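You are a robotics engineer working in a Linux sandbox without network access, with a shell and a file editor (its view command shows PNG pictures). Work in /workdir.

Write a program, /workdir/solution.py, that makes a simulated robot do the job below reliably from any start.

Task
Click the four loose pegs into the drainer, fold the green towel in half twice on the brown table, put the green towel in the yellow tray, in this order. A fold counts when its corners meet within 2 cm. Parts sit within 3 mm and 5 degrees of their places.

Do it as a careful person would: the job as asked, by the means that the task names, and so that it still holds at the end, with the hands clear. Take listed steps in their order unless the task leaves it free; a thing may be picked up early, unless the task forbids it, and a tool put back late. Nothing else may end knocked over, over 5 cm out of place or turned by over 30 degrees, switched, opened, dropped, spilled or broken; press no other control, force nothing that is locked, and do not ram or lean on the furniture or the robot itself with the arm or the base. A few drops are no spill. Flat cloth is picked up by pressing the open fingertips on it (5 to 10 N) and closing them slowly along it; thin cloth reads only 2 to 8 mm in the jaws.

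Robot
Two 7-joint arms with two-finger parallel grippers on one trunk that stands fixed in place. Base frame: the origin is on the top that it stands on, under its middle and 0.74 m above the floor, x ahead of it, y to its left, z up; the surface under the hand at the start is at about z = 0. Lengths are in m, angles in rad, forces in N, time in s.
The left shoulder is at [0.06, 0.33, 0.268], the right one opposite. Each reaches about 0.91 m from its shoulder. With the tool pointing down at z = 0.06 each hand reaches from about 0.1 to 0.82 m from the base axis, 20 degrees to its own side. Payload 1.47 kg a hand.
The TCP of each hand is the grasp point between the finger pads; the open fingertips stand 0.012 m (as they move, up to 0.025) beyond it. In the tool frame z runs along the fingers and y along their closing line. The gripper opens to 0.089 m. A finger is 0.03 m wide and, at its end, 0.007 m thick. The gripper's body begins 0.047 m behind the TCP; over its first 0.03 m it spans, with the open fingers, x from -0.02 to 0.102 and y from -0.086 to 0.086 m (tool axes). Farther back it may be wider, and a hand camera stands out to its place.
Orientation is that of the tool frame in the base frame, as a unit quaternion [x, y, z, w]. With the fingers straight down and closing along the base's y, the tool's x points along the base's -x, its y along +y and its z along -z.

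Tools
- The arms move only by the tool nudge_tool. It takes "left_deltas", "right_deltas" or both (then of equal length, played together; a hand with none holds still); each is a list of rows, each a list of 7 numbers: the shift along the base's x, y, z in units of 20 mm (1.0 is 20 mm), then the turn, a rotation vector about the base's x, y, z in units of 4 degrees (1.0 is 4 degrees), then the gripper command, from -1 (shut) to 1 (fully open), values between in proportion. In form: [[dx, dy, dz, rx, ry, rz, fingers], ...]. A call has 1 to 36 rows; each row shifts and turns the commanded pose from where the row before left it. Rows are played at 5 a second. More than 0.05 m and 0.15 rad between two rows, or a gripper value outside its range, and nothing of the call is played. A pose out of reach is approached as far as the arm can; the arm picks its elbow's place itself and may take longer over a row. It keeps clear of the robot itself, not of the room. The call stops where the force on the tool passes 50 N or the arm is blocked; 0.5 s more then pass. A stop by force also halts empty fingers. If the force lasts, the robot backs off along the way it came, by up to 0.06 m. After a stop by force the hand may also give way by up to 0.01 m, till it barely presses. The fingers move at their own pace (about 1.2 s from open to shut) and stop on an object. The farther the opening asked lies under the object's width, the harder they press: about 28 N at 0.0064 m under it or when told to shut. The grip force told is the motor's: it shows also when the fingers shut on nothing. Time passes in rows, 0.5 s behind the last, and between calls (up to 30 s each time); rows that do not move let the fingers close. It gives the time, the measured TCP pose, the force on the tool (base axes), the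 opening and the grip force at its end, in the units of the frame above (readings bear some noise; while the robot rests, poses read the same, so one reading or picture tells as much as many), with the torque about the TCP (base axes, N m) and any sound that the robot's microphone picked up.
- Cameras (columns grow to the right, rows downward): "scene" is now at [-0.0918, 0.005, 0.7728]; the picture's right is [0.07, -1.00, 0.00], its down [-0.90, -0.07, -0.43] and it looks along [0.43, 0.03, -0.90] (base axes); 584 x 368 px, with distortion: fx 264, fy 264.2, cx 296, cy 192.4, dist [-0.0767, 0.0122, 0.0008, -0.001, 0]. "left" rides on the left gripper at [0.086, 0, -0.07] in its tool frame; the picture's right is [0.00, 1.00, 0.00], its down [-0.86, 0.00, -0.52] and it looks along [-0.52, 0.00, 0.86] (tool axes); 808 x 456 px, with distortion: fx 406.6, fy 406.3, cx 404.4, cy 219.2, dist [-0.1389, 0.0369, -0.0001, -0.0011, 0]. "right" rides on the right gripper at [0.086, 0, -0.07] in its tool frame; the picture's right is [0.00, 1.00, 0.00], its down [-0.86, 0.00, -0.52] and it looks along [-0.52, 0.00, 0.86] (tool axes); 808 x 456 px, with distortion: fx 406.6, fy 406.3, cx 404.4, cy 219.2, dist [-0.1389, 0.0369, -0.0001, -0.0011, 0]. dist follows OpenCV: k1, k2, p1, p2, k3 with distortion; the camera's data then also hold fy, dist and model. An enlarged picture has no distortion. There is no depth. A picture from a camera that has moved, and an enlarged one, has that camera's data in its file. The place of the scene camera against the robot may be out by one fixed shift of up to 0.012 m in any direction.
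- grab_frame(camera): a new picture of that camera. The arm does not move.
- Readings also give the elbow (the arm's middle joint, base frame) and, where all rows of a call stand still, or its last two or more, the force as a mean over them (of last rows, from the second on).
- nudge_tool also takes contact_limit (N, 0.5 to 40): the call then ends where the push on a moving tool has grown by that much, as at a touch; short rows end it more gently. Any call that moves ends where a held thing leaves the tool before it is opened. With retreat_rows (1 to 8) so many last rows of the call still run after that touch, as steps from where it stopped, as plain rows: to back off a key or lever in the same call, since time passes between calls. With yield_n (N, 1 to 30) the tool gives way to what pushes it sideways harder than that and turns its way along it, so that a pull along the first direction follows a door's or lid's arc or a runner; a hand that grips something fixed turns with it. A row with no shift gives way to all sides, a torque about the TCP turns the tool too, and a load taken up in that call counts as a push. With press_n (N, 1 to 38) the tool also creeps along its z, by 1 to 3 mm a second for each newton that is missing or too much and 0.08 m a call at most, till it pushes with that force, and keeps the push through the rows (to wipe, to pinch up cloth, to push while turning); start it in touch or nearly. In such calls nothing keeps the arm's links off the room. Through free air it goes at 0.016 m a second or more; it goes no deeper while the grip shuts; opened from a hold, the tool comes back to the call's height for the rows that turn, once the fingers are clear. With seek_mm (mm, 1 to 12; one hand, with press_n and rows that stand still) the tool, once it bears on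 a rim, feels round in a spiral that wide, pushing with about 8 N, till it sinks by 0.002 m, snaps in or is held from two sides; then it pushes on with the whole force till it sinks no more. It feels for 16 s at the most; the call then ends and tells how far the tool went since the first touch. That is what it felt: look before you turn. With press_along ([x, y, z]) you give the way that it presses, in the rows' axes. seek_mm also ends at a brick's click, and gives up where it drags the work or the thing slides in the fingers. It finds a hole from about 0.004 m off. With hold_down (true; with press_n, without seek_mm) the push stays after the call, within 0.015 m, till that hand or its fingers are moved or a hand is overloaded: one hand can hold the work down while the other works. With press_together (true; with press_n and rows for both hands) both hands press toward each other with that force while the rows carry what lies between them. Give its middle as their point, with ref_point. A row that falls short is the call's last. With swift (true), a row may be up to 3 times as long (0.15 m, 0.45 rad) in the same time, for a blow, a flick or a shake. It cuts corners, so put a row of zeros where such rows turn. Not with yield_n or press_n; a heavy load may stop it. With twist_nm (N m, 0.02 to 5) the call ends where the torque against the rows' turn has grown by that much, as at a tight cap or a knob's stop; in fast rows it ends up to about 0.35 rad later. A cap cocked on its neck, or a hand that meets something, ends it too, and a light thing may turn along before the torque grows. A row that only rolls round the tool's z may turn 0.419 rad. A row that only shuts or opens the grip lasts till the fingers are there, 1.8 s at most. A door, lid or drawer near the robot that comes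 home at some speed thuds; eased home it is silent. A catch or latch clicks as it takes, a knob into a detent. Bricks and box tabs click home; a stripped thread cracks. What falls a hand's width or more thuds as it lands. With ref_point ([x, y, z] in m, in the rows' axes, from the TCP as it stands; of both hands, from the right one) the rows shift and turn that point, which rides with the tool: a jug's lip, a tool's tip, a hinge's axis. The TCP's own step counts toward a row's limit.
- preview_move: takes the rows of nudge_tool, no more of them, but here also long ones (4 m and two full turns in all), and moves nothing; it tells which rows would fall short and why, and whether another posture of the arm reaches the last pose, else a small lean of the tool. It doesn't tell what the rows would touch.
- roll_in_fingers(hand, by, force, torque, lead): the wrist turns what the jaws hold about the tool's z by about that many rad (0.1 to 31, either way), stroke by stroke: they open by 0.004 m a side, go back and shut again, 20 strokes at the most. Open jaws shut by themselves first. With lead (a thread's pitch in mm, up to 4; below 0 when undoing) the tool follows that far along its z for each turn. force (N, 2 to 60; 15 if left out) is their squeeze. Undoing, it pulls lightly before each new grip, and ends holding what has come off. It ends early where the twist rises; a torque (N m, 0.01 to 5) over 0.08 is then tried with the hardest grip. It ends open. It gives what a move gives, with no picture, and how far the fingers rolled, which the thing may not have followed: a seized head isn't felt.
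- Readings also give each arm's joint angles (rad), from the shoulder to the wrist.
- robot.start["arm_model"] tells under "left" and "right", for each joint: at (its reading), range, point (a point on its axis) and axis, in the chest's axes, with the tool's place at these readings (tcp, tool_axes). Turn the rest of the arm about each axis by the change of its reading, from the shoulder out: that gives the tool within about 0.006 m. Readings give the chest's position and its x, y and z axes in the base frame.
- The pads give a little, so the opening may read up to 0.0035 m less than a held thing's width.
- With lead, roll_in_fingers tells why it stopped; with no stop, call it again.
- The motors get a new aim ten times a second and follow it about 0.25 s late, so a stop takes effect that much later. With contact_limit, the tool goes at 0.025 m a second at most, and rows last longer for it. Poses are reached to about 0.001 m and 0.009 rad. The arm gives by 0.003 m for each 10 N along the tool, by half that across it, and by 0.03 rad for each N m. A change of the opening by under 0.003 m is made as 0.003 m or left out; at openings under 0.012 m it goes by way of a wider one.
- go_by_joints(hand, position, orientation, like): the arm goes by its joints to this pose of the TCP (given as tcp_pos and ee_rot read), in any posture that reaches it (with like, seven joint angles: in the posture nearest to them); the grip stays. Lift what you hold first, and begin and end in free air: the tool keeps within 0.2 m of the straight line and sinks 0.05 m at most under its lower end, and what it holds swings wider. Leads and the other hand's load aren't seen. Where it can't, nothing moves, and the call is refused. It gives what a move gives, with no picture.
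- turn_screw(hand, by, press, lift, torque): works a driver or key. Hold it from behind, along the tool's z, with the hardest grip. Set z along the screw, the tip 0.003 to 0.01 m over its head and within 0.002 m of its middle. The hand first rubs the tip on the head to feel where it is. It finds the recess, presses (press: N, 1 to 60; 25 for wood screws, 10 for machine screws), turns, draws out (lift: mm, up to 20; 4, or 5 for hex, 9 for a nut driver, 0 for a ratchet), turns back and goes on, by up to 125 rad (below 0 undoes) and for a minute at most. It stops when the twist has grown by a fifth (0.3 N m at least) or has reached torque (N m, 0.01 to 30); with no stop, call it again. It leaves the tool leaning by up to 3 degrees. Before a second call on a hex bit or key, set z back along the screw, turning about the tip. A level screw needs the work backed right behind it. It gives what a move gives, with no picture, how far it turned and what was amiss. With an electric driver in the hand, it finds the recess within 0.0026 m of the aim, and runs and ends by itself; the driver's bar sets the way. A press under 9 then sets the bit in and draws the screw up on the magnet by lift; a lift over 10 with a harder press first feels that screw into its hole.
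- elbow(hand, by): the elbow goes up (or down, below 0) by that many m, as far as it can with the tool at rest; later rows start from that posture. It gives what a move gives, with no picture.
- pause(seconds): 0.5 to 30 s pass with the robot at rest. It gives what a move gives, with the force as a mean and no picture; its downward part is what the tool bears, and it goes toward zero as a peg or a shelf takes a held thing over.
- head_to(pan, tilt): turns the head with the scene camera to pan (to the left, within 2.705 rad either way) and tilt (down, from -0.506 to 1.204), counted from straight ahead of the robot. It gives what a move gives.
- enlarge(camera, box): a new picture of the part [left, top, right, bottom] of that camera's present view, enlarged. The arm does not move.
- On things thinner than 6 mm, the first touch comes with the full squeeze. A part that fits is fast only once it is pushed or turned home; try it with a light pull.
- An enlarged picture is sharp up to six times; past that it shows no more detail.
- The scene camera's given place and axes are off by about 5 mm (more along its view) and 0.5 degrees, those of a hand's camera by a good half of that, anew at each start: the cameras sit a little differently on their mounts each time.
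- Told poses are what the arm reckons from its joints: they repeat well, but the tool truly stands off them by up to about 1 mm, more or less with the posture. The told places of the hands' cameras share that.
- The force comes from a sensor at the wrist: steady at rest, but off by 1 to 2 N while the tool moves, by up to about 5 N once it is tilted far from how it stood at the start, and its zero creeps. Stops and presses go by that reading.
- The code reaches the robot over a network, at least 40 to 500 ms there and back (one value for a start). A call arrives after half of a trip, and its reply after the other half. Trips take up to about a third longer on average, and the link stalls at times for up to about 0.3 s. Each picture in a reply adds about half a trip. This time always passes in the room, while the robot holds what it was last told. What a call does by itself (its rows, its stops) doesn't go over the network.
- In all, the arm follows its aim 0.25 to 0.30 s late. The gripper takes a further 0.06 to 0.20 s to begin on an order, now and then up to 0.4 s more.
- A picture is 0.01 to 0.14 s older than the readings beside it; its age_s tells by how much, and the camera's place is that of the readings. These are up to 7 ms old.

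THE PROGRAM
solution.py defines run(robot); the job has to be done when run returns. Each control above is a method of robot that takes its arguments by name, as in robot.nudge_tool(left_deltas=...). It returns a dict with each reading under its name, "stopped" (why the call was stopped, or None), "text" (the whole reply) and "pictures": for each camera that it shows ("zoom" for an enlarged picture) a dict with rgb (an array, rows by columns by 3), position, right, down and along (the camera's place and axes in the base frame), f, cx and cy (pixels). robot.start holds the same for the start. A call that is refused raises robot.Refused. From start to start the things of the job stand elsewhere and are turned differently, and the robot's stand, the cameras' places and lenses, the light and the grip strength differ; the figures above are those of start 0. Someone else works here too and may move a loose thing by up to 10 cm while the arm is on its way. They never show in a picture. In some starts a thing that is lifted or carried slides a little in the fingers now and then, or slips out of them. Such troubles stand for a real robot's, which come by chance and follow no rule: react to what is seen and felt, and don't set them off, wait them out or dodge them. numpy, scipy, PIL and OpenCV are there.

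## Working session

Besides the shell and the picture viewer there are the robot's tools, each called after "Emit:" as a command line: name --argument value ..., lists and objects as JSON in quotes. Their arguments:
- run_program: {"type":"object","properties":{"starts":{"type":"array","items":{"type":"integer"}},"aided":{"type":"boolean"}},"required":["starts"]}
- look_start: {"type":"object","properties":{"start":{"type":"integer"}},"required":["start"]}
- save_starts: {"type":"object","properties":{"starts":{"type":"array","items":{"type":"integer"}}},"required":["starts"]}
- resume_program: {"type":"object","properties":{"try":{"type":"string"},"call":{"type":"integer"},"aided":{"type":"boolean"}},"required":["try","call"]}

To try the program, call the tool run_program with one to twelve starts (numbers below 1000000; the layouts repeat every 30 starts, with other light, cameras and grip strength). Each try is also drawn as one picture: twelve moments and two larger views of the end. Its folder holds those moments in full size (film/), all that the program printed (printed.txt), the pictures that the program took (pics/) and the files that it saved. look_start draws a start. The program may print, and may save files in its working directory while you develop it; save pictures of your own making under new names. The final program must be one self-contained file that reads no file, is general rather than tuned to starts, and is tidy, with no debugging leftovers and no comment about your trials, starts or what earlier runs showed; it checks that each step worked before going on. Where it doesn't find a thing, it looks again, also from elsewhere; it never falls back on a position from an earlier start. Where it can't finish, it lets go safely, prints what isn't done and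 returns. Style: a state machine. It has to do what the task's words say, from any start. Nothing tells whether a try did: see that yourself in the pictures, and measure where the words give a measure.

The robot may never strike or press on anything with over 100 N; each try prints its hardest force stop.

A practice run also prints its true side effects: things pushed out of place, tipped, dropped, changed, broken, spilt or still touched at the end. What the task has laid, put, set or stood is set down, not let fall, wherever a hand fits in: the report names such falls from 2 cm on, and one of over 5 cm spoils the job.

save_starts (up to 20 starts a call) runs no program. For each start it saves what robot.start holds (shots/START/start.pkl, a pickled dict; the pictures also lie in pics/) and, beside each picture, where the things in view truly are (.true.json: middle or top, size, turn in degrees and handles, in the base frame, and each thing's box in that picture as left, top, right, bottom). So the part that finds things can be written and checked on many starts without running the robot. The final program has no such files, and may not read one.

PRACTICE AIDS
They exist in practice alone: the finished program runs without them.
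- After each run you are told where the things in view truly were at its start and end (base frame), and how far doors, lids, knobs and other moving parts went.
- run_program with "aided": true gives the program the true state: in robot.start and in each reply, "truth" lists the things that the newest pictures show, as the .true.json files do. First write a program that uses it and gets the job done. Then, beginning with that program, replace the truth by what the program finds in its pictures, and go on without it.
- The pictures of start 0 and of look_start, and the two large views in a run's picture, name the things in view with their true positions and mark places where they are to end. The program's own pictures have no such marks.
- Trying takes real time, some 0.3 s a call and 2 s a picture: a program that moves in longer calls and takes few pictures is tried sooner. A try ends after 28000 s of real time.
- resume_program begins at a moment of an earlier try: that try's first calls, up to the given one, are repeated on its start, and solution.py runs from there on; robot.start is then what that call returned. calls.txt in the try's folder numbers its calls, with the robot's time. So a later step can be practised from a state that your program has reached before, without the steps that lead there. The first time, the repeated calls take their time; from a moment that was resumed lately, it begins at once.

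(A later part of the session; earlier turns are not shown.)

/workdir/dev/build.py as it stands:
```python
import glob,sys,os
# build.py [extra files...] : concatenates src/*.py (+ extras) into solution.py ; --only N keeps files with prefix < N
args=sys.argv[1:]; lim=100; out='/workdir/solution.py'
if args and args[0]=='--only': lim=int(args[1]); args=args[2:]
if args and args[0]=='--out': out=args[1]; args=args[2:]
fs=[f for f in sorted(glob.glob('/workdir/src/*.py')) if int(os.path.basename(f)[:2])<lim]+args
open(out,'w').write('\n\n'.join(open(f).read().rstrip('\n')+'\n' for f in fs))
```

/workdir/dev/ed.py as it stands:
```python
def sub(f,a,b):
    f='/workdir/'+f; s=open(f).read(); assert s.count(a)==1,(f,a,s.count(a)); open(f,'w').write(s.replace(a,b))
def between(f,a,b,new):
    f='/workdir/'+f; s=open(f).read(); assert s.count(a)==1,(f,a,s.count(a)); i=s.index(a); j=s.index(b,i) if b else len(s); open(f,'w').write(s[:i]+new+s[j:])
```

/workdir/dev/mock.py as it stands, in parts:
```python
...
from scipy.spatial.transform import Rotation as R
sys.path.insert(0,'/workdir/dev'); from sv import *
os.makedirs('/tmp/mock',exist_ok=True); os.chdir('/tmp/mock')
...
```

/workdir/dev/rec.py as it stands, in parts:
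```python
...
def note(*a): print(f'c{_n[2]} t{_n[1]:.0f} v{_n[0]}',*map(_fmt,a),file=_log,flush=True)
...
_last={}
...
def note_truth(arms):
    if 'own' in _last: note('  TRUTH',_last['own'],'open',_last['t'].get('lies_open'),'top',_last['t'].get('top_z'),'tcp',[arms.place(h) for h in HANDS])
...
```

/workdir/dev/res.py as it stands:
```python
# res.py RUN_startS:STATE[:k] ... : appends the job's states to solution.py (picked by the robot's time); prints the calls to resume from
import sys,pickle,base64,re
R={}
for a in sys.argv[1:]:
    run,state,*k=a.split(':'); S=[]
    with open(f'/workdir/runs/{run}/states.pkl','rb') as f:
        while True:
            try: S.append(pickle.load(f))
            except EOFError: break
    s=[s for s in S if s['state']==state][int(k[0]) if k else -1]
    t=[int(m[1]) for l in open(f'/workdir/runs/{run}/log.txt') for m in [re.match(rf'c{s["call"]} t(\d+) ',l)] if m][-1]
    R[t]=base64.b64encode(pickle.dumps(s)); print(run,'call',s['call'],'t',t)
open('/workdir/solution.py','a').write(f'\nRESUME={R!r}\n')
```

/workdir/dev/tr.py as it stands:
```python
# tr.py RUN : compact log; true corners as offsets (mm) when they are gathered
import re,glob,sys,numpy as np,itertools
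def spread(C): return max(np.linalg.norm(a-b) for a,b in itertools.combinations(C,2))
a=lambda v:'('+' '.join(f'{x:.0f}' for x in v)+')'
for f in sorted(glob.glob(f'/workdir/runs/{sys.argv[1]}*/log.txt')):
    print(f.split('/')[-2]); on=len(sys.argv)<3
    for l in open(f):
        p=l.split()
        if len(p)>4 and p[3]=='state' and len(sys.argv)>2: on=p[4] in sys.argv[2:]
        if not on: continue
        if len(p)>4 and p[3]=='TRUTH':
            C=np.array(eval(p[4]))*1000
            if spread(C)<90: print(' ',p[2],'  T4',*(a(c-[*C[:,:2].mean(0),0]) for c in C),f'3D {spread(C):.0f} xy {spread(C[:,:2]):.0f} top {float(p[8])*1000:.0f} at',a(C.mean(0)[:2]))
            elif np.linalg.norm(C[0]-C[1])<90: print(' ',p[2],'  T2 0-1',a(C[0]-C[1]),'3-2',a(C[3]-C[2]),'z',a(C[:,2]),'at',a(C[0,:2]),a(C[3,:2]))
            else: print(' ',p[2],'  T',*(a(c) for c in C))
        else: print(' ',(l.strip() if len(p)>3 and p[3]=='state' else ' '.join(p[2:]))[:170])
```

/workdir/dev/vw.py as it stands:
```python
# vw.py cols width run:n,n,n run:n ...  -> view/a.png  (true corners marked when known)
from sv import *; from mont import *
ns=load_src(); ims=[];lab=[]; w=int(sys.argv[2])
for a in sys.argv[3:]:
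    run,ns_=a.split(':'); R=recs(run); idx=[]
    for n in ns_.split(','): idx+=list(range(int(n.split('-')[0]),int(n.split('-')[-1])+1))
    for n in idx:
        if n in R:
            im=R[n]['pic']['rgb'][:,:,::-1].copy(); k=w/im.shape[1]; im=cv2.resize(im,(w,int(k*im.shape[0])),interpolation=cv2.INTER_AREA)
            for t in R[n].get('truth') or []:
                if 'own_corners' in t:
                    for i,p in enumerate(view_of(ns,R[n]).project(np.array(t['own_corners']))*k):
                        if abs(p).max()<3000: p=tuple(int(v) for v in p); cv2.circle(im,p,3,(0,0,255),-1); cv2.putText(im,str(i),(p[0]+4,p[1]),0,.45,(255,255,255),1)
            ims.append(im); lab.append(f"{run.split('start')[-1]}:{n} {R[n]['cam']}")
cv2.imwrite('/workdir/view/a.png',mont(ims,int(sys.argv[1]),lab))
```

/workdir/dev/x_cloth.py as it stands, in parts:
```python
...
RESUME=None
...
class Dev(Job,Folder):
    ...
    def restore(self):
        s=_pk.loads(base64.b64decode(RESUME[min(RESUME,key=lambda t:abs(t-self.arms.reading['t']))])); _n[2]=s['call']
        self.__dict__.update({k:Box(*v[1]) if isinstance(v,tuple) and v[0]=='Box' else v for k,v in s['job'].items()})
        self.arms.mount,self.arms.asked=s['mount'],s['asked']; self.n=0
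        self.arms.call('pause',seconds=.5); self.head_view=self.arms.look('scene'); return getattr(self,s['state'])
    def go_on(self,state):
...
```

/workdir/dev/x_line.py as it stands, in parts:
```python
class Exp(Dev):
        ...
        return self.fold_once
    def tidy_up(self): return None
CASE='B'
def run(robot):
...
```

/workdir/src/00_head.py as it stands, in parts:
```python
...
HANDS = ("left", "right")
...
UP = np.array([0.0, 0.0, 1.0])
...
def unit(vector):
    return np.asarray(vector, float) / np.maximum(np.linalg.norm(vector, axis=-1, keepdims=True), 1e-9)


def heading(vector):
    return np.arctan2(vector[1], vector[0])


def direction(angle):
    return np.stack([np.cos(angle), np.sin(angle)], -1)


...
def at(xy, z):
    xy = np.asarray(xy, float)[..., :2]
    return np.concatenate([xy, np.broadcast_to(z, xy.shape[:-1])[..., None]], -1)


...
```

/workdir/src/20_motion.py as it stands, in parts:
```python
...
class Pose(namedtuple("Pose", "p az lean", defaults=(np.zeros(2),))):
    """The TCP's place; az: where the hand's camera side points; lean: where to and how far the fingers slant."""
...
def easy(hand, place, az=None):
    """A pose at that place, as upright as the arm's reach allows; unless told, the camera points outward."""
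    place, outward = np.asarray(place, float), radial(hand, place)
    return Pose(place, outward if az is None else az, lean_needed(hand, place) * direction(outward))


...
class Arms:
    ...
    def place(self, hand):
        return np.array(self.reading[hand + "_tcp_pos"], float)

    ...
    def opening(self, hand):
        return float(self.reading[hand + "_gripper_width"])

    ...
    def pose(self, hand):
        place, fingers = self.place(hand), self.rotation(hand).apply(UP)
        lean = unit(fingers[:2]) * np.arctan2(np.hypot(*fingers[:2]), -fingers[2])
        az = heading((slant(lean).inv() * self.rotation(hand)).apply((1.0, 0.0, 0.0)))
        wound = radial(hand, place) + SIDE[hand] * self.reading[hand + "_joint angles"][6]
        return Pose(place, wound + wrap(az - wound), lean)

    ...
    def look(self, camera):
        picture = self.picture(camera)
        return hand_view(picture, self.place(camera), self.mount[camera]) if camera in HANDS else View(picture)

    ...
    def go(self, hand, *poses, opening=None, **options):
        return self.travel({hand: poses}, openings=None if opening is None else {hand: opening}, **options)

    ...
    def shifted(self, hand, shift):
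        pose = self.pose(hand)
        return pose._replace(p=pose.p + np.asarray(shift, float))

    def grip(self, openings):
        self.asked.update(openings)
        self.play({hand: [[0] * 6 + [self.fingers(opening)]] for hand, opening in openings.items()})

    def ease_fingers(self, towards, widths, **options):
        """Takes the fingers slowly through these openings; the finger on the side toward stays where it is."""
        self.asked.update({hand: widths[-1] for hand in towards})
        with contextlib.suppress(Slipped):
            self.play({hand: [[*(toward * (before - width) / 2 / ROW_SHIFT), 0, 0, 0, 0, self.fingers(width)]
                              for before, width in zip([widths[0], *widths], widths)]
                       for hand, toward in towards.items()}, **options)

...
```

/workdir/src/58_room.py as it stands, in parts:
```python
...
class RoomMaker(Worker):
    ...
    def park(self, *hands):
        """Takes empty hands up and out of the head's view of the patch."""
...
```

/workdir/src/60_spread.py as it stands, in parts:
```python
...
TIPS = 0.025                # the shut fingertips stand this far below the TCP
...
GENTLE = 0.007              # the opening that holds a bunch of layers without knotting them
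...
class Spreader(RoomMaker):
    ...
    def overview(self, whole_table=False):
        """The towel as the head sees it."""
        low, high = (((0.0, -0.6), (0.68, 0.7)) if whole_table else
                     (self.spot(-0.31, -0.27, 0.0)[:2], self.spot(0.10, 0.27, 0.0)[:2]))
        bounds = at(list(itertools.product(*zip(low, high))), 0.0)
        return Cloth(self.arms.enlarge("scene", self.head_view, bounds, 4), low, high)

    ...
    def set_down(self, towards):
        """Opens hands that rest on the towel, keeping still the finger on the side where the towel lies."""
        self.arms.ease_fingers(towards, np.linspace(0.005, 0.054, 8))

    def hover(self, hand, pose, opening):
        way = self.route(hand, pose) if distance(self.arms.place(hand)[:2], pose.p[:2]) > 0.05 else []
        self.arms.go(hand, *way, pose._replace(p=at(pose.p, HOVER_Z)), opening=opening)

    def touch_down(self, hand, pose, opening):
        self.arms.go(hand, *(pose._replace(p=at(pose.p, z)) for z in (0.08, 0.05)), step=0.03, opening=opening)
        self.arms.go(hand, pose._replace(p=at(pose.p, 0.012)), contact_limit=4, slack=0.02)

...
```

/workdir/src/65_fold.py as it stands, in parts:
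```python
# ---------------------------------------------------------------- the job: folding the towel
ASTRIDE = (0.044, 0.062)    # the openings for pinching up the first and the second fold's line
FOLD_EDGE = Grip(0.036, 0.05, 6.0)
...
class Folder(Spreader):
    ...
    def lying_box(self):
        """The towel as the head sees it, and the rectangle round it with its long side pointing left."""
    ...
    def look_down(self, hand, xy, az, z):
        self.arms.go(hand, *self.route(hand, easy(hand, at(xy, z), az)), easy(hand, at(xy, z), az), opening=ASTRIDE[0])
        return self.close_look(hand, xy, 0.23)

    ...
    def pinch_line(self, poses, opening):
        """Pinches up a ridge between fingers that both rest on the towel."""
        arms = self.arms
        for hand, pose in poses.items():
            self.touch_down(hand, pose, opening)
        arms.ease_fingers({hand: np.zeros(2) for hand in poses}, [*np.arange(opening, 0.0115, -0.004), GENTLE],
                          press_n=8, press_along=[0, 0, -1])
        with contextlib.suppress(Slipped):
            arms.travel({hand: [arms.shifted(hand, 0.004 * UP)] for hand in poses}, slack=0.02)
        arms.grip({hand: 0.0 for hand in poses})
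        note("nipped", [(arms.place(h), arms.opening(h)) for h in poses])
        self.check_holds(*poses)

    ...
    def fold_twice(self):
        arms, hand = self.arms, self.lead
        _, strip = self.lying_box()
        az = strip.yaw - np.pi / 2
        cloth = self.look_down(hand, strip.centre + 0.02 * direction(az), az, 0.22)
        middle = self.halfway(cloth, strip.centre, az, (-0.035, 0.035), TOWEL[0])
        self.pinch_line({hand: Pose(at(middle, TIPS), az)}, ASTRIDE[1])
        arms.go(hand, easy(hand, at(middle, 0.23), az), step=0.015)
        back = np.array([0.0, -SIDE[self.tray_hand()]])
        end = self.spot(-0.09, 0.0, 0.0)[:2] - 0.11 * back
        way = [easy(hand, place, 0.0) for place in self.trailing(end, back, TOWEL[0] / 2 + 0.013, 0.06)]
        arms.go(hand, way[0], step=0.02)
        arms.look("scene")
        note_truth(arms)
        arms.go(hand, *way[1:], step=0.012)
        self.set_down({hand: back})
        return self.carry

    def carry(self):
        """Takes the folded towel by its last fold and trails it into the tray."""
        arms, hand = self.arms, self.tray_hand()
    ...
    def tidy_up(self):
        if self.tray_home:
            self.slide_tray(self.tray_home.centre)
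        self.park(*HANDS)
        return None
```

View /workdir/view/a.png

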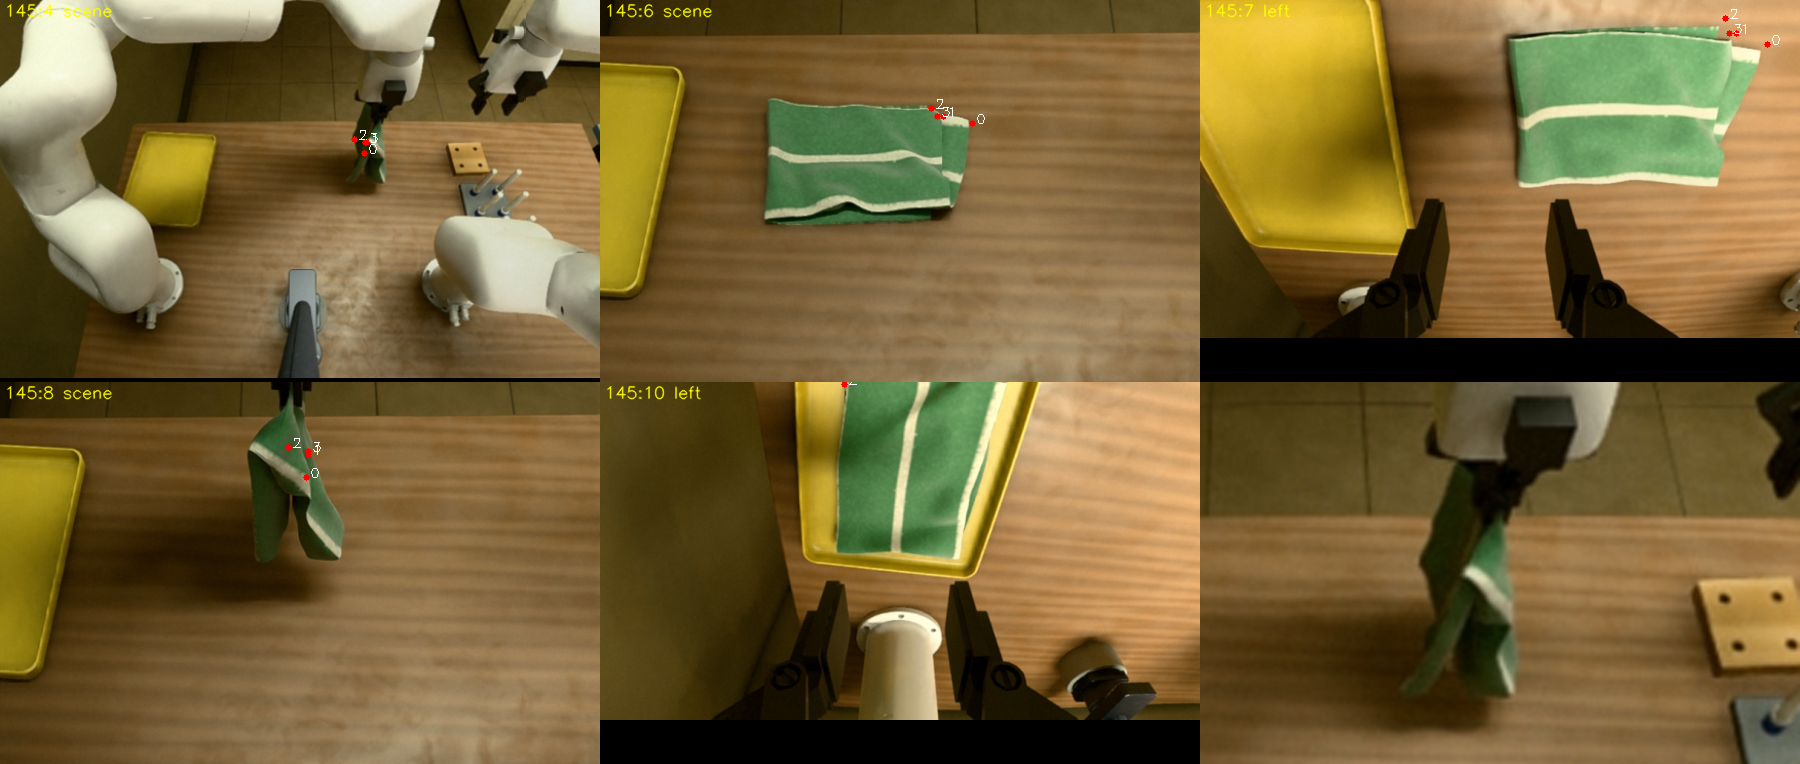

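```bash
cd /workdir
python - <<'E'
import sys; sys.path.insert(0,'/workdir/dev')
from ed import *
sub('src/65_fold.py','''        self.pinch_line({hand: Pose(at(middle, TIPS), az)}, ASTRIDE[1])
''','''        for offset, opening in WALK:
            self.pinch_line({hand: Pose(at(middle + offset * direction(az), TIPS), az)}, opening)
            if offset:
                arms.grip({hand: 0.03})
                arms.go(hand, Pose(at(middle - 0.03 * direction(az), 0.13), az), opening=0.05)
                arms.look(hand)
                note_truth(arms)
''')
s=open('dev/x_line.py').read().replace("CASE='B'","CASE='B'; WALK=[(-.052,.056),(0,.044)]").replace("def tidy_up(self): return None","def tidy_up(self): return None\n    def carry(self): self.lying_box(); self.look_down(self.lead,_last['own'].mean(0)[:2],0.,.17)")
open('dev/x_line.py','w').write(s)
E
python dev/build.py dev/rec.py dev/x_cloth.py dev/x_line.py && python dev/res.py 032_start145:fold_twice
```

```text
032_start145 call 257 t 440
```

Emit:
resume_program --try "032_start145" --call 257 --aided true

```text
start 145: the program ran to its end; ended at 499 s after 28 calls; force stops 0; side effects: none; picture: runs/034_start145/film.png
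truly, at the start (base frame, m): drainer peg middle [0.409, -0.459, 0.061], turned 93.0 degrees; drainer peg middle [0.359, -0.461, 0.061], turned 93.0 degrees; drainer peg middle [0.407, -0.409, 0.061], turned 93.0 degrees; drainer peg middle [0.357, -0.411, 0.061], turned 93.0 degrees; green towel middle [0.281, -0.208, 0.022], its own corners [[0.377, -0.173, 0.001], [0.276, -0.16, 0.001], [0.162, -0.212, 0.001], [0.24, -0.176, 0.03]], 17% lying open; brown table top [0.165, -0.17, 0.0], turned -90.0 degrees; yellow tray top [0.226, 0.142, 0.004], turned -94.0 degrees; peg block middle [0.383, -0.435, 0.01], turned 93.0 degrees; glassware drainer middle [0.225, -0.455, 0.064], turned 90.0 degrees; yellow tray middle [0.226, 0.142, 0.011], turned 86.0 degrees
truly, at the end (base frame, m): drainer peg middle [0.225, -0.484, 0.073], turned 59.0 degrees; drainer peg middle [0.281, -0.426, 0.073], turned 92.0 degrees; drainer peg middle [0.281, -0.484, 0.073], turned 71.0 degrees; drainer peg middle [0.224, -0.426, 0.073], turned 77.0 degrees; green towel middle [0.34, 0.05, 0.004], its own corners [[0.397, -0.061, 0.001], [0.401, -0.048, 0.004], [0.406, -0.017, 0.001], [0.397, -0.029, 0.001]], 28% lying open; brown table top [0.165, -0.17, 0.0], turned -90.0 degrees; yellow tray top [0.333, 0.338, 0.004], turned -94.0 degrees; peg block middle [0.383, -0.434, 0.01], turned 93.0 degrees; glassware drainer middle [0.225, -0.455, 0.064], turned 90.0 degrees; yellow tray middle [0.333, 0.338, 0.011], turned 86.0 degrees
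```

```bash
cd /workdir; python dev/tr.py 034; cd dev;  python vw.py 2 700 034_start145:4-7
```

```text
034_start145
  c259 t441 v1 state fold_twice 7
  v2   T2 0-1 (-5 -3 -2) 3-2 (-5 -4 -1) z (1 3 2 1) at (413 -187) (415 187)
  v2 box ([0.3608,0.0061] 1.566 [0.3813,0.1392]) 0.05084
  v3 sides [-0.1808,0.1911]
  v3 nipped (([0.3088,0.0009,0.0276] 0.0036))
  v4   T2 0-1 (-4 -6 -2) 3-2 (-4 -3 -1) z (1 3 2 1) at (405 -182) (408 166)
  v4 nipped (([0.3611,0.0009,0.0276] 0.0036))
  v5   T4 (-6 -1 44) (-2 -10 60) (8 21 75) (0 -9 75) 3D 40 xy 33 top 246 at (396 -140)
  c281 t492 v5 state carry 127
  v6   T4 (-3 -22 1) (1 -9 4) (6 22 1) (-3 10 1) 3D 45 xy 45 top 22 at (400 -39)
  v6 box ([0.3417,0.0497] 1.536 [0.2113,0.1466]) 0.02894
```

View /workdir/view/a.png

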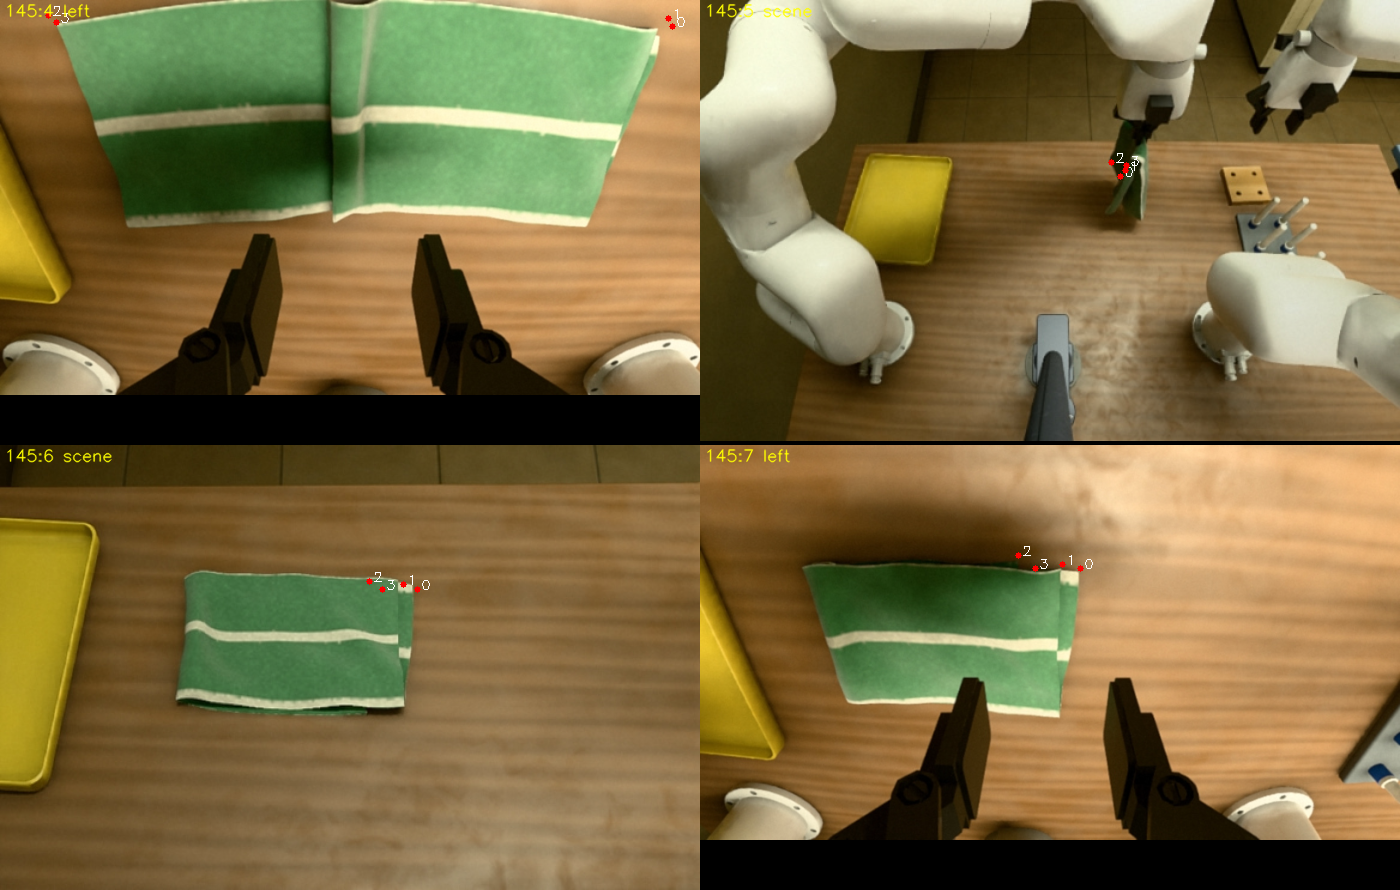

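```bash
cd /workdir
python - <<'E'
import sys; sys.path.insert(0,'/workdir/dev')
from ed import *
between('src/65_fold.py','        for offset, opening in WALK:','        arms.go(hand, easy(hand, at(middle, 0.23)','''        self.pinch_line({hand: Pose(at(middle - 0.052 * direction(az), TIPS), az)}, 0.06)
        arms.look(hand)
        note_truth(arms)
        arms.go(hand, arms.shifted(hand, 0.012 * UP), arms.shifted(hand, 0.003 * UP), step=0.005)
        arms.look(hand)
        note_truth(arms)
        arms.grip({hand: 0.016})
        arms.go(hand, arms.shifted(hand, 0.05 * UP), Pose(at(middle + 0.06 * direction(az), 0.085), az), step=0.02)
        arms.grip({hand: 0.036})
        arms.look(hand)
        note_truth(arms)
        arms.go(hand, *(Pose(at(middle + 0.008 * direction(az), z), az) for z in (0.07, 0.029)), step=0.015)
        arms.ease_fingers({hand: np.zeros(2)}, np.linspace(0.036, 0.008, 8))
        arms.grip({hand: 0.0})
        note("clamped", arms.opening(hand))
        arms.look(hand)
        note_truth(arms)
''')
sub('src/65_fold.py','''        self.set_down({hand: back})
''','''        self.set_down({hand: back})
        arms.look(hand)
        note_truth(arms)
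        arms.go(hand, arms.shifted(hand, at(0.004 * back, -0.008)), arms.shifted(hand, at(-0.04 * back, -0.008)), step=0.005)
''')
E
python dev/build.py dev/rec.py dev/x_cloth.py dev/x_line.py && python dev/res.py 032_start145:fold_twice
```

```text
032_start145 call 257 t 440
```

Emit:
resume_program --try "032_start145" --call 257 --aided true

```text
start 145: the program ran to its end; ended at 520 s after 33 calls; force stops 0; side effects: none; picture: runs/035_start145/film.png
truly, at the start (base frame, m): drainer peg middle [0.409, -0.459, 0.061], turned 93.0 degrees; drainer peg middle [0.359, -0.461, 0.061], turned 93.0 degrees; drainer peg middle [0.407, -0.409, 0.061], turned 93.0 degrees; drainer peg middle [0.357, -0.411, 0.061], turned 93.0 degrees; green towel middle [0.281, -0.208, 0.022], its own corners [[0.377, -0.173, 0.001], [0.276, -0.16, 0.001], [0.162, -0.212, 0.001], [0.24, -0.176, 0.03]], 17% lying open; brown table top [0.165, -0.17, 0.0], turned -90.0 degrees; yellow tray top [0.226, 0.142, 0.004], turned -94.0 degrees; peg block middle [0.383, -0.435, 0.01], turned 93.0 degrees; glassware drainer middle [0.225, -0.455, 0.064], turned 90.0 degrees; yellow tray middle [0.226, 0.142, 0.011], turned 86.0 degrees
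truly, at the end (base frame, m): drainer peg middle [0.225, -0.484, 0.073], turned 59.0 degrees; drainer peg middle [0.281, -0.426, 0.073], turned 92.0 degrees; drainer peg middle [0.281, -0.484, 0.073], turned 71.0 degrees; drainer peg middle [0.224, -0.426, 0.073], turned 77.0 degrees; green towel middle [0.337, 0.053, 0.007], its own corners [[0.387, -0.065, 0.001], [0.4, -0.018, 0.004], [0.421, -0.016, 0.001], [0.392, -0.036, 0.001]], 29% lying open; brown table top [0.165, -0.17, 0.0], turned -90.0 degrees; yellow tray top [0.333, 0.338, 0.004], turned -94.0 degrees; peg block middle [0.383, -0.434, 0.01], turned 93.0 degrees; glassware drainer middle [0.225, -0.455, 0.064], turned 90.0 degrees; yellow tray middle [0.333, 0.338, 0.011], turned 86.0 degrees
```

```bash
cd /workdir; python dev/tr.py 035; cd dev;  python vw.py 3 600 035_start145:4-7,9,11
```

```text
035_start145
  c259 t441 v1 state fold_twice 7
  v2   T2 0-1 (-5 -3 -2) 3-2 (-5 -4 -1) z (1 3 2 1) at (413 -187) (415 187)
  v2 box ([0.3608,0.0061] 1.566 [0.3813,0.1392]) 0.05084
  v3 sides [-0.1808,0.1911]
  v3 nipped (([0.3091,0.0013,0.0287] 0.004))
  v4   T2 0-1 (-3 -6 -2) 3-2 (-4 -4 -1) z (1 3 2 1) at (402 -177) (404 164)
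  v5   T2 0-1 (-3 -7 -2) 3-2 (-4 -3 -1) z (1 3 2 1) at (402 -177) (404 164)
  v6   T2 0-1 (-4 -7 -2) 3-2 (-4 -3 -1) z (1 3 2 1) at (402 -178) (404 164)
  v6 clamped 0.0033
  v7   T2 0-1 (-4 -7 -2) 3-2 (-5 -1 -2) z (1 3 3 1) at (402 -178) (411 155)
  v8   T4 (-4 -4 28) (-21 -7 51) (24 21 71) (2 -10 63) 3D 57 xy 53 top 239 at (396 -145)
  v9   T4 (-2 -27 1) (-18 -9 3) (25 27 1) (-4 8 1) 3D 60 xy 60 top 29 at (395 -50)
  c286 t512 v9 state carry 161
  v10   T4 (-13 -31 1) (0 16 4) (21 18 1) (-8 -2 1) 3D 60 xy 60 top 40 at (400 -34)
  v10 box ([0.3449,0.0498] 1.695 [0.2294,0.1457]) 0.02859
```

View /workdir/view/a.png

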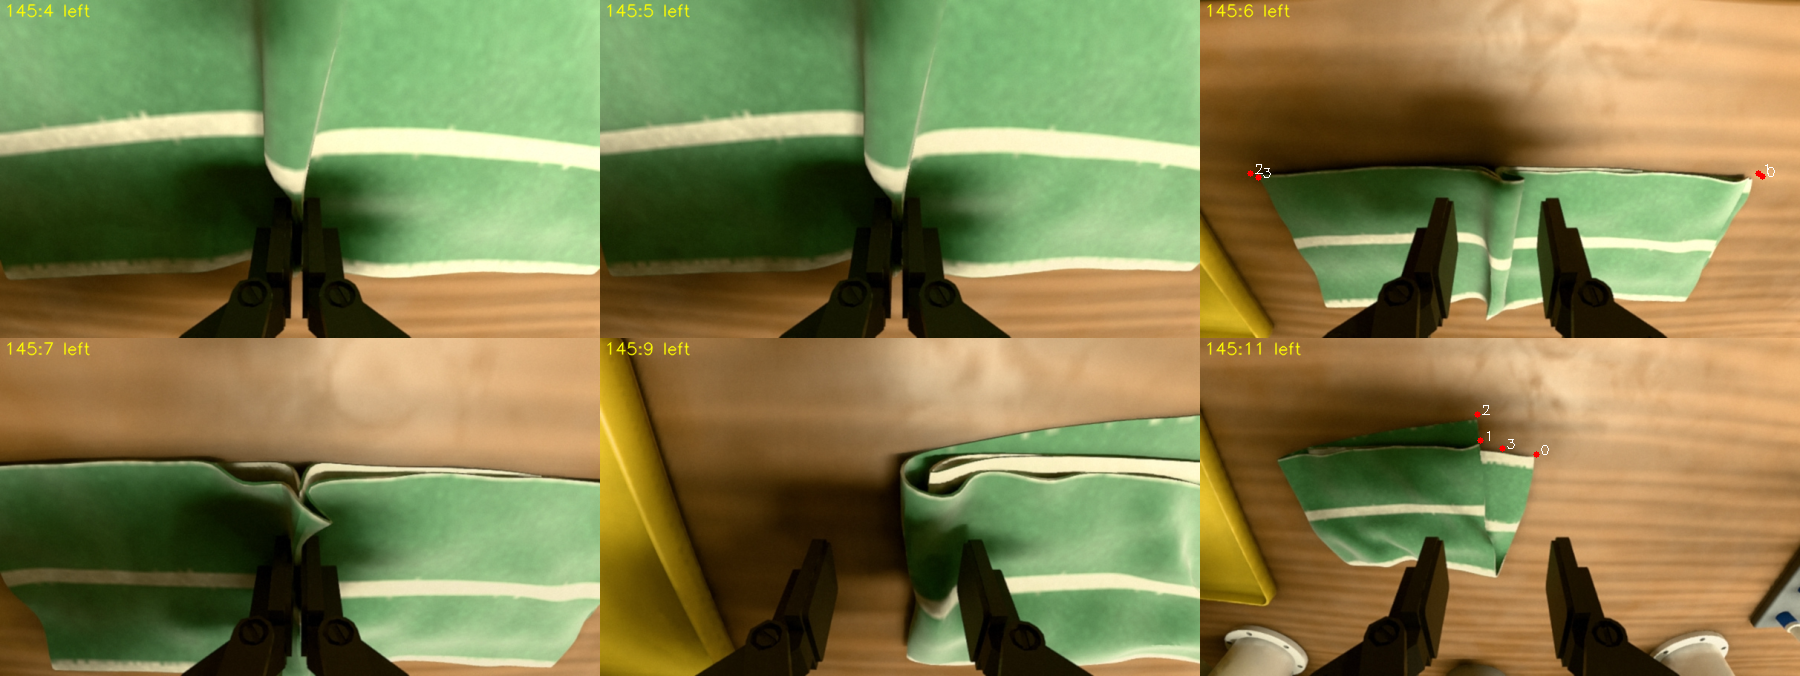

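```bash
cd /workdir
cat > dev/x_two.py <<'E'
class Exp2(Exp):
    def fold_twice(self):
        arms=self.arms; hand='left'; self.park(*HANDS)
        for cells,force,op,step in TRIALS:
            self.overview(); own=_last['own']; a=(own[0]+own[1])[:2]/2; b=(own[2]+own[3])[:2]/2; u=unit(b-a); az=heading(u)-np.pi/2
            xy=(a+.0264*cells*u if cells>0 else b+.0264*cells*u)-.016*direction(az); p=Pose(at(xy,TIPS),az)
            self.hover(hand,p,op); self.touch_down(hand,p,op)
            arms.ease_fingers({hand:np.zeros(2)},np.arange(op,.025,-step),press_n=force,press_along=[0,0,-1])
            v=arms.look(hand); note(cells,force,op,arms.place(hand),arms.force(hand),arms.opening(hand)); note_truth(arms)
            arms.ease_fingers({hand:np.zeros(2)},[*np.arange(arms.asked[hand],.0115,-step),GENTLE],press_n=force,press_along=[0,0,-1])
            note(arms.place(hand),arms.force(hand),arms.opening(hand))
            with contextlib.suppress(Slipped): arms.go(hand,arms.shifted(hand,.004*UP),slack=.02)
            arms.grip({hand:0.}); arms.go(hand,arms.shifted(hand,.015*UP),slack=.02); arms.look(hand); note('w',arms.opening(hand)); note_truth(arms)
            arms.go(hand,arms.shifted(hand,-.03*UP),contact_limit=4,slack=.03)
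            arms.ease_fingers({hand:np.zeros(2)},np.linspace(.005,.065,14),press_n=6,press_along=[0,0,-1])
            arms.go(hand,arms.shifted(hand,.03*UP),slack=.02); arms.look(hand); note_truth(arms)
TRIALS=[(7,8,.046,.004),(4,16,.046,.004),(-4,3,.046,.003)]
def run(robot):
    j=Exp2(robot); j.go_on(j.restore() if RESUME else j.begin)
E
python dev/build.py dev/rec.py dev/x_cloth.py dev/x_line.py dev/x_two.py && python dev/res.py 032_start145:fold_twice
```

```text
032_start145 call 257 t 440
```

Emit:
resume_program --try "032_start145" --call 257 --aided true

```text
start 145: the program ran to its end; ended at 518 s after 48 calls; force stops 0; side effects: none; picture: runs/036_start145/film.png
truly, at the start (base frame, m): drainer peg middle [0.409, -0.459, 0.061], turned 93.0 degrees; drainer peg middle [0.359, -0.461, 0.061], turned 93.0 degrees; drainer peg middle [0.407, -0.409, 0.061], turned 93.0 degrees; drainer peg middle [0.357, -0.411, 0.061], turned 93.0 degrees; green towel middle [0.281, -0.208, 0.022], its own corners [[0.377, -0.173, 0.001], [0.276, -0.16, 0.001], [0.162, -0.212, 0.001], [0.24, -0.176, 0.03]], 17% lying open; brown table top [0.165, -0.17, 0.0], turned -90.0 degrees; yellow tray top [0.226, 0.142, 0.004], turned -94.0 degrees; peg block middle [0.383, -0.435, 0.01], turned 93.0 degrees; glassware drainer middle [0.225, -0.455, 0.064], turned 90.0 degrees; yellow tray middle [0.226, 0.142, 0.011], turned 86.0 degrees
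truly, at the end (base frame, m): drainer peg middle [0.225, -0.484, 0.073], turned 59.0 degrees; drainer peg middle [0.281, -0.426, 0.073], turned 92.0 degrees; drainer peg middle [0.281, -0.484, 0.073], turned 71.0 degrees; drainer peg middle [0.224, -0.426, 0.073], turned 77.0 degrees; green towel middle [0.37, -0.013, 0.004], its own corners [[0.423, -0.193, 0.001], [0.434, -0.173, 0.002], [0.463, 0.147, 0.003], [0.446, 0.16, 0.001]], 49% lying open; brown table top [0.165, -0.17, 0.0], turned -90.0 degrees; yellow tray top [0.333, 0.338, 0.004], turned -94.0 degrees; peg block middle [0.383, -0.434, 0.01], turned 93.0 degrees; glassware drainer middle [0.225, -0.455, 0.064], turned 90.0 degrees; yellow tray middle [0.333, 0.338, 0.011], turned 86.0 degrees
```

```bash
cd /workdir; python dev/tr.py 036; cd dev;  python vw.py 3 560 036_start145:3-5,7-9,11-13
```

```text
036_start145
  c259 t441 v1 state fold_twice 6
  v3 7 8 0.046 [0.4021,-0.0004,0.0271] [-0.9,0.6,9.] 0.0264
  v3   T2 0-1 (-6 -6 -1) 3-2 (-7 -2 -2) z (1 2 3 1) at (418 -182) (425 177)
  v3 [0.4017,-0.0006,0.027] [-0.3,-0.6,6.3] 0.0059
  v4 w 0.0023
  v4   T2 0-1 (-12 -17 0) 3-2 (-18 10 0) z (1 1 1 1) at (419 -182) (426 177)
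  v5   T2 0-1 (-12 -17 -1) 3-2 (-18 10 -1) z (1 2 2 1) at (418 -186) (425 178)
  v7 4 16 0.046 [0.4148,-0.0745,0.0271] [-0.8,0.2,15.6] 0.0267
  v7   T2 0-1 (-11 -18 0) 3-2 (-18 10 0) z (1 1 1 1) at (427 -182) (431 169)
  v7 [0.4147,-0.0747,0.0273] [-1.4,0.6,17.3] 0.0099
  v8 w 0.005
  v8   T2 0-1 (-10 -20 -2) 3-2 (-18 10 0) z (1 3 1 1) at (431 -174) (433 163)
  v9   T2 0-1 (-10 -20 -3) 3-2 (-17 11 -2) z (1 4 3 1) at (423 -193) (434 164)
  v11 -4 3 0.046 [0.4226,0.0541,0.0278] [-0.5,-0.5,3.2] 0.0261
  v11   T2 0-1 (-10 -20 -3) 3-2 (-17 12 0) z (1 4 1 1) at (423 -193) (440 155)
  v11 [0.4219,0.0537,0.0278] [-0.9,-0.4,3.] 0.0099
  v12 w 0.004
  v12   T2 0-1 (-11 -19 -2) 3-2 (-16 18 0) z (1 3 1 1) at (423 -193) (453 135)
  v13   T2 0-1 (-11 -20 -1) 3-2 (-17 13 -2) z (1 2 3 1) at (423 -193) (446 160)
```

View /workdir/view/a.png

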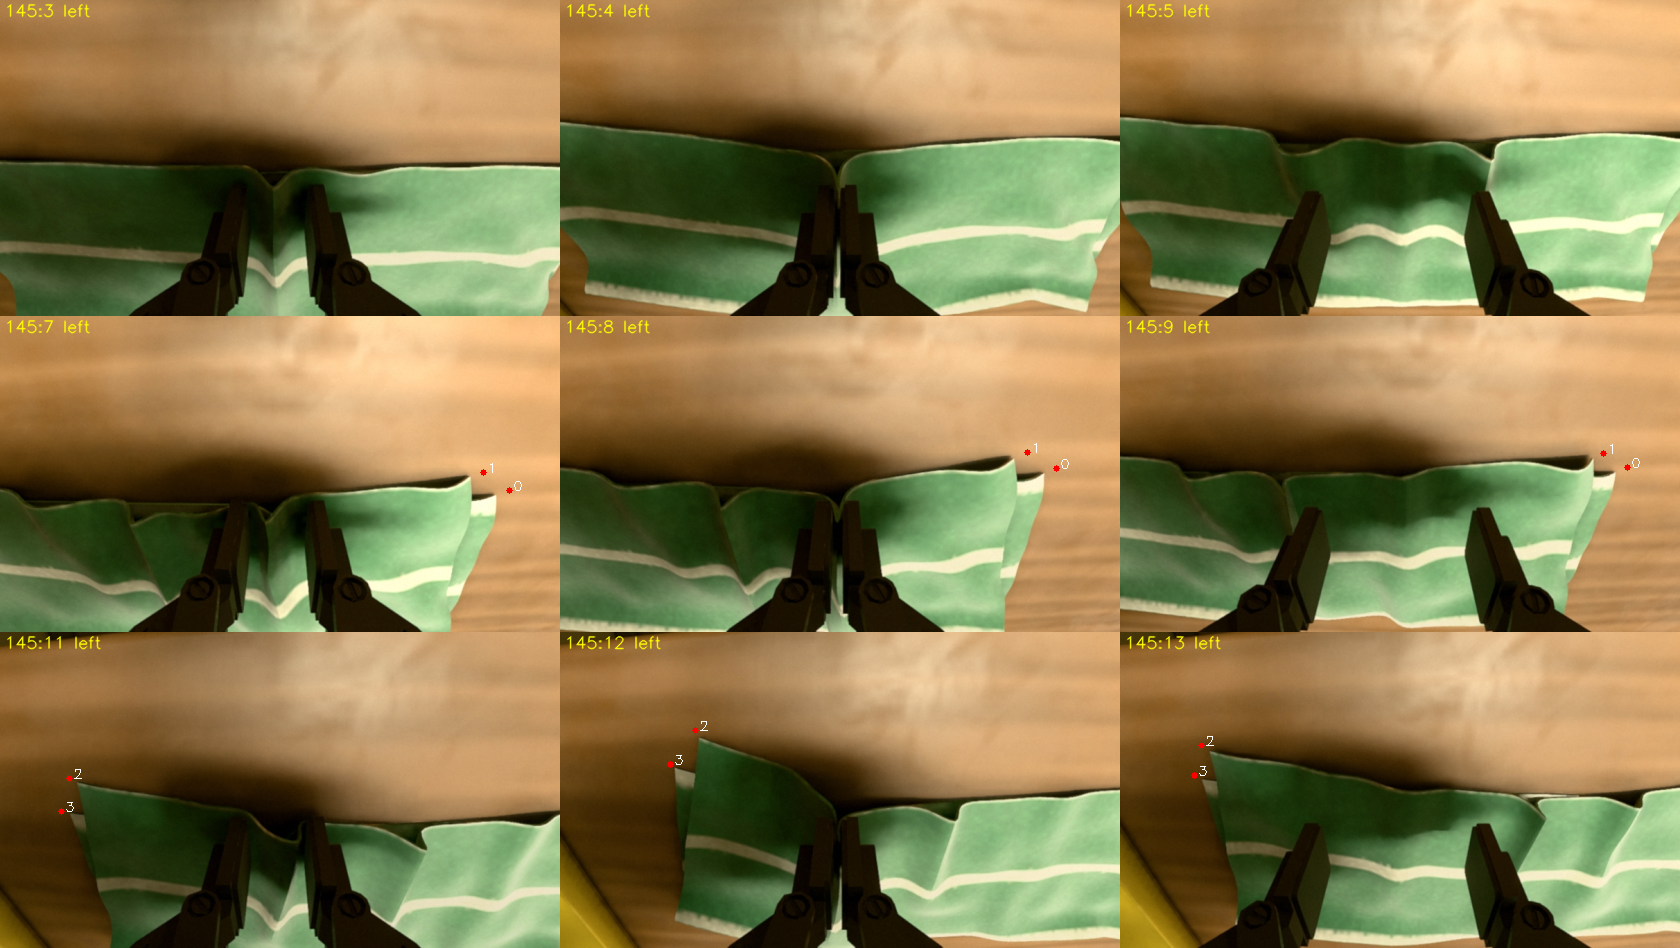

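```bash
cd /workdir
python - <<'E'
import sys; sys.path.insert(0,'/workdir/dev')
from ed import *
between('src/65_fold.py','        self.pinch_line({hand: Pose(at(middle - 0.052','        arms.go(hand, easy(hand, at(middle, 0.23)','''        middle = middle + OFFSET * direction(az)
        self.pinch_line({hand: Pose(at(middle, TIPS), az)}, ASTRIDE[1])
        arms.look(hand)
        note_truth(arms)
''')
sub('src/65_fold.py','''        arms.go(hand, *way[1:], step=0.012)
        self.set_down({hand: back})
        arms.look(hand)
        note_truth(arms)
        arms.go(hand, arms.shifted(hand, at(0.004 * back, -0.008)), arms.shifted(hand, at(-0.04 * back, -0.008)), step=0.005)
''','''        way = [pose._replace(lean=pose.lean + np.radians(lean) * back, p=pose.p - sink * UP) for pose, lean, sink in
               zip(way, (0, 0, 5, 15, 30, 40, 45), (0, 0, 0, 0, 0.003, 0.008, 0.01))]
        arms.go(hand, *way[1:], step=0.012)
        arms.look(hand)
        note_truth(arms)
        arms.grip({hand: 0.016})
        arms.go(hand, arms.shifted(hand, at(-0.03 * back, 0.022)), arms.shifted(hand, at(-0.04 * back, 0.08)), step=0.01)
''')
sub('src/65_fold.py','(0.044, 0.062)','(0.044, 0.074)')
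sub('src/65_fold.py','press_n=8, press_along=[0, 0, -1])\n','press_n=10, press_along=[0, 0, -1])\n        note("gentle", [arms.opening(h) for h in poses])\n')
sub('dev/x_line.py',"WALK=[(-.052,.056),(0,.044)]","OFFSET=.008")
E
python dev/build.py dev/rec.py dev/x_cloth.py dev/x_line.py && python dev/res.py 032_start145:fold_twice
```

```text
032_start145 call 257 t 440
```

Emit:
resume_program --try "032_start145" --call 257 --aided true

```text
start 145: the program ran to its end; ended at 491 s after 23 calls; force stops 0; side effects: none; picture: runs/037_start145/film.png
truly, at the start (base frame, m): drainer peg middle [0.409, -0.459, 0.061], turned 93.0 degrees; drainer peg middle [0.359, -0.461, 0.061], turned 93.0 degrees; drainer peg middle [0.407, -0.409, 0.061], turned 93.0 degrees; drainer peg middle [0.357, -0.411, 0.061], turned 93.0 degrees; green towel middle [0.281, -0.208, 0.022], its own corners [[0.377, -0.173, 0.001], [0.276, -0.16, 0.001], [0.162, -0.212, 0.001], [0.24, -0.176, 0.03]], 17% lying open; brown table top [0.165, -0.17, 0.0], turned -90.0 degrees; yellow tray top [0.226, 0.142, 0.004], turned -94.0 degrees; peg block middle [0.383, -0.435, 0.01], turned 93.0 degrees; glassware drainer middle [0.225, -0.455, 0.064], turned 90.0 degrees; yellow tray middle [0.226, 0.142, 0.011], turned 86.0 degrees
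truly, at the end (base frame, m): drainer peg middle [0.225, -0.484, 0.073], turned 59.0 degrees; drainer peg middle [0.281, -0.426, 0.073], turned 92.0 degrees; drainer peg middle [0.281, -0.484, 0.073], turned 71.0 degrees; drainer peg middle [0.224, -0.426, 0.073], turned 77.0 degrees; green towel middle [0.34, 0.019, 0.007], its own corners [[0.392, -0.095, 0.001], [0.4, -0.065, 0.003], [0.413, -0.051, 0.001], [0.397, -0.064, 0.001]], 28% lying open; brown table top [0.165, -0.17, 0.0], turned -90.0 degrees; yellow tray top [0.333, 0.338, 0.004], turned -94.0 degrees; peg block middle [0.383, -0.434, 0.01], turned 93.0 degrees; glassware drainer middle [0.225, -0.455, 0.064], turned 90.0 degrees; yellow tray middle [0.333, 0.338, 0.011], turned 86.0 degrees
```

```bash
cd /workdir; python dev/tr.py 037; cd dev;  python vw.py 2 640 037_start145:4-6,8
```

```text
037_start145
  c259 t441 v1 state fold_twice 8
  v2   T2 0-1 (-5 -3 -2) 3-2 (-5 -4 -1) z (1 3 2 1) at (413 -187) (415 187)
  v2 box ([0.3608,0.0061] 1.566 [0.3813,0.1392]) 0.05084
  v3 sides [-0.1808,0.1911]
  v3 gentle (0.0076)
  v3 nipped (([0.3692,0.0009,0.0266] 0.0033))
  v4   T2 0-1 (-8 -17 -2) 3-2 (-5 -2 -1) z (1 3 2 1) at (418 -167) (423 156)
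  v5   T4 (-6 -2 31) (-0 -8 64) (8 16 62) (-1 -6 62) 3D 38 xy 25 top 247 at (399 -142)
  v6   T4 (-8 -26 1) (-1 4 3) (13 18 1) (-3 5 1) 3D 49 xy 49 top 47 at (400 -69)
  c276 t482 v6 state carry 102
  v7   T4 (-8 -26 1) (-0 4 3) (12 18 1) (-4 5 1) 3D 49 xy 49 top 38 at (400 -69)
  v7 box ([0.3438,0.0173] 1.571 [0.2175,0.1455]) 0.02746
```

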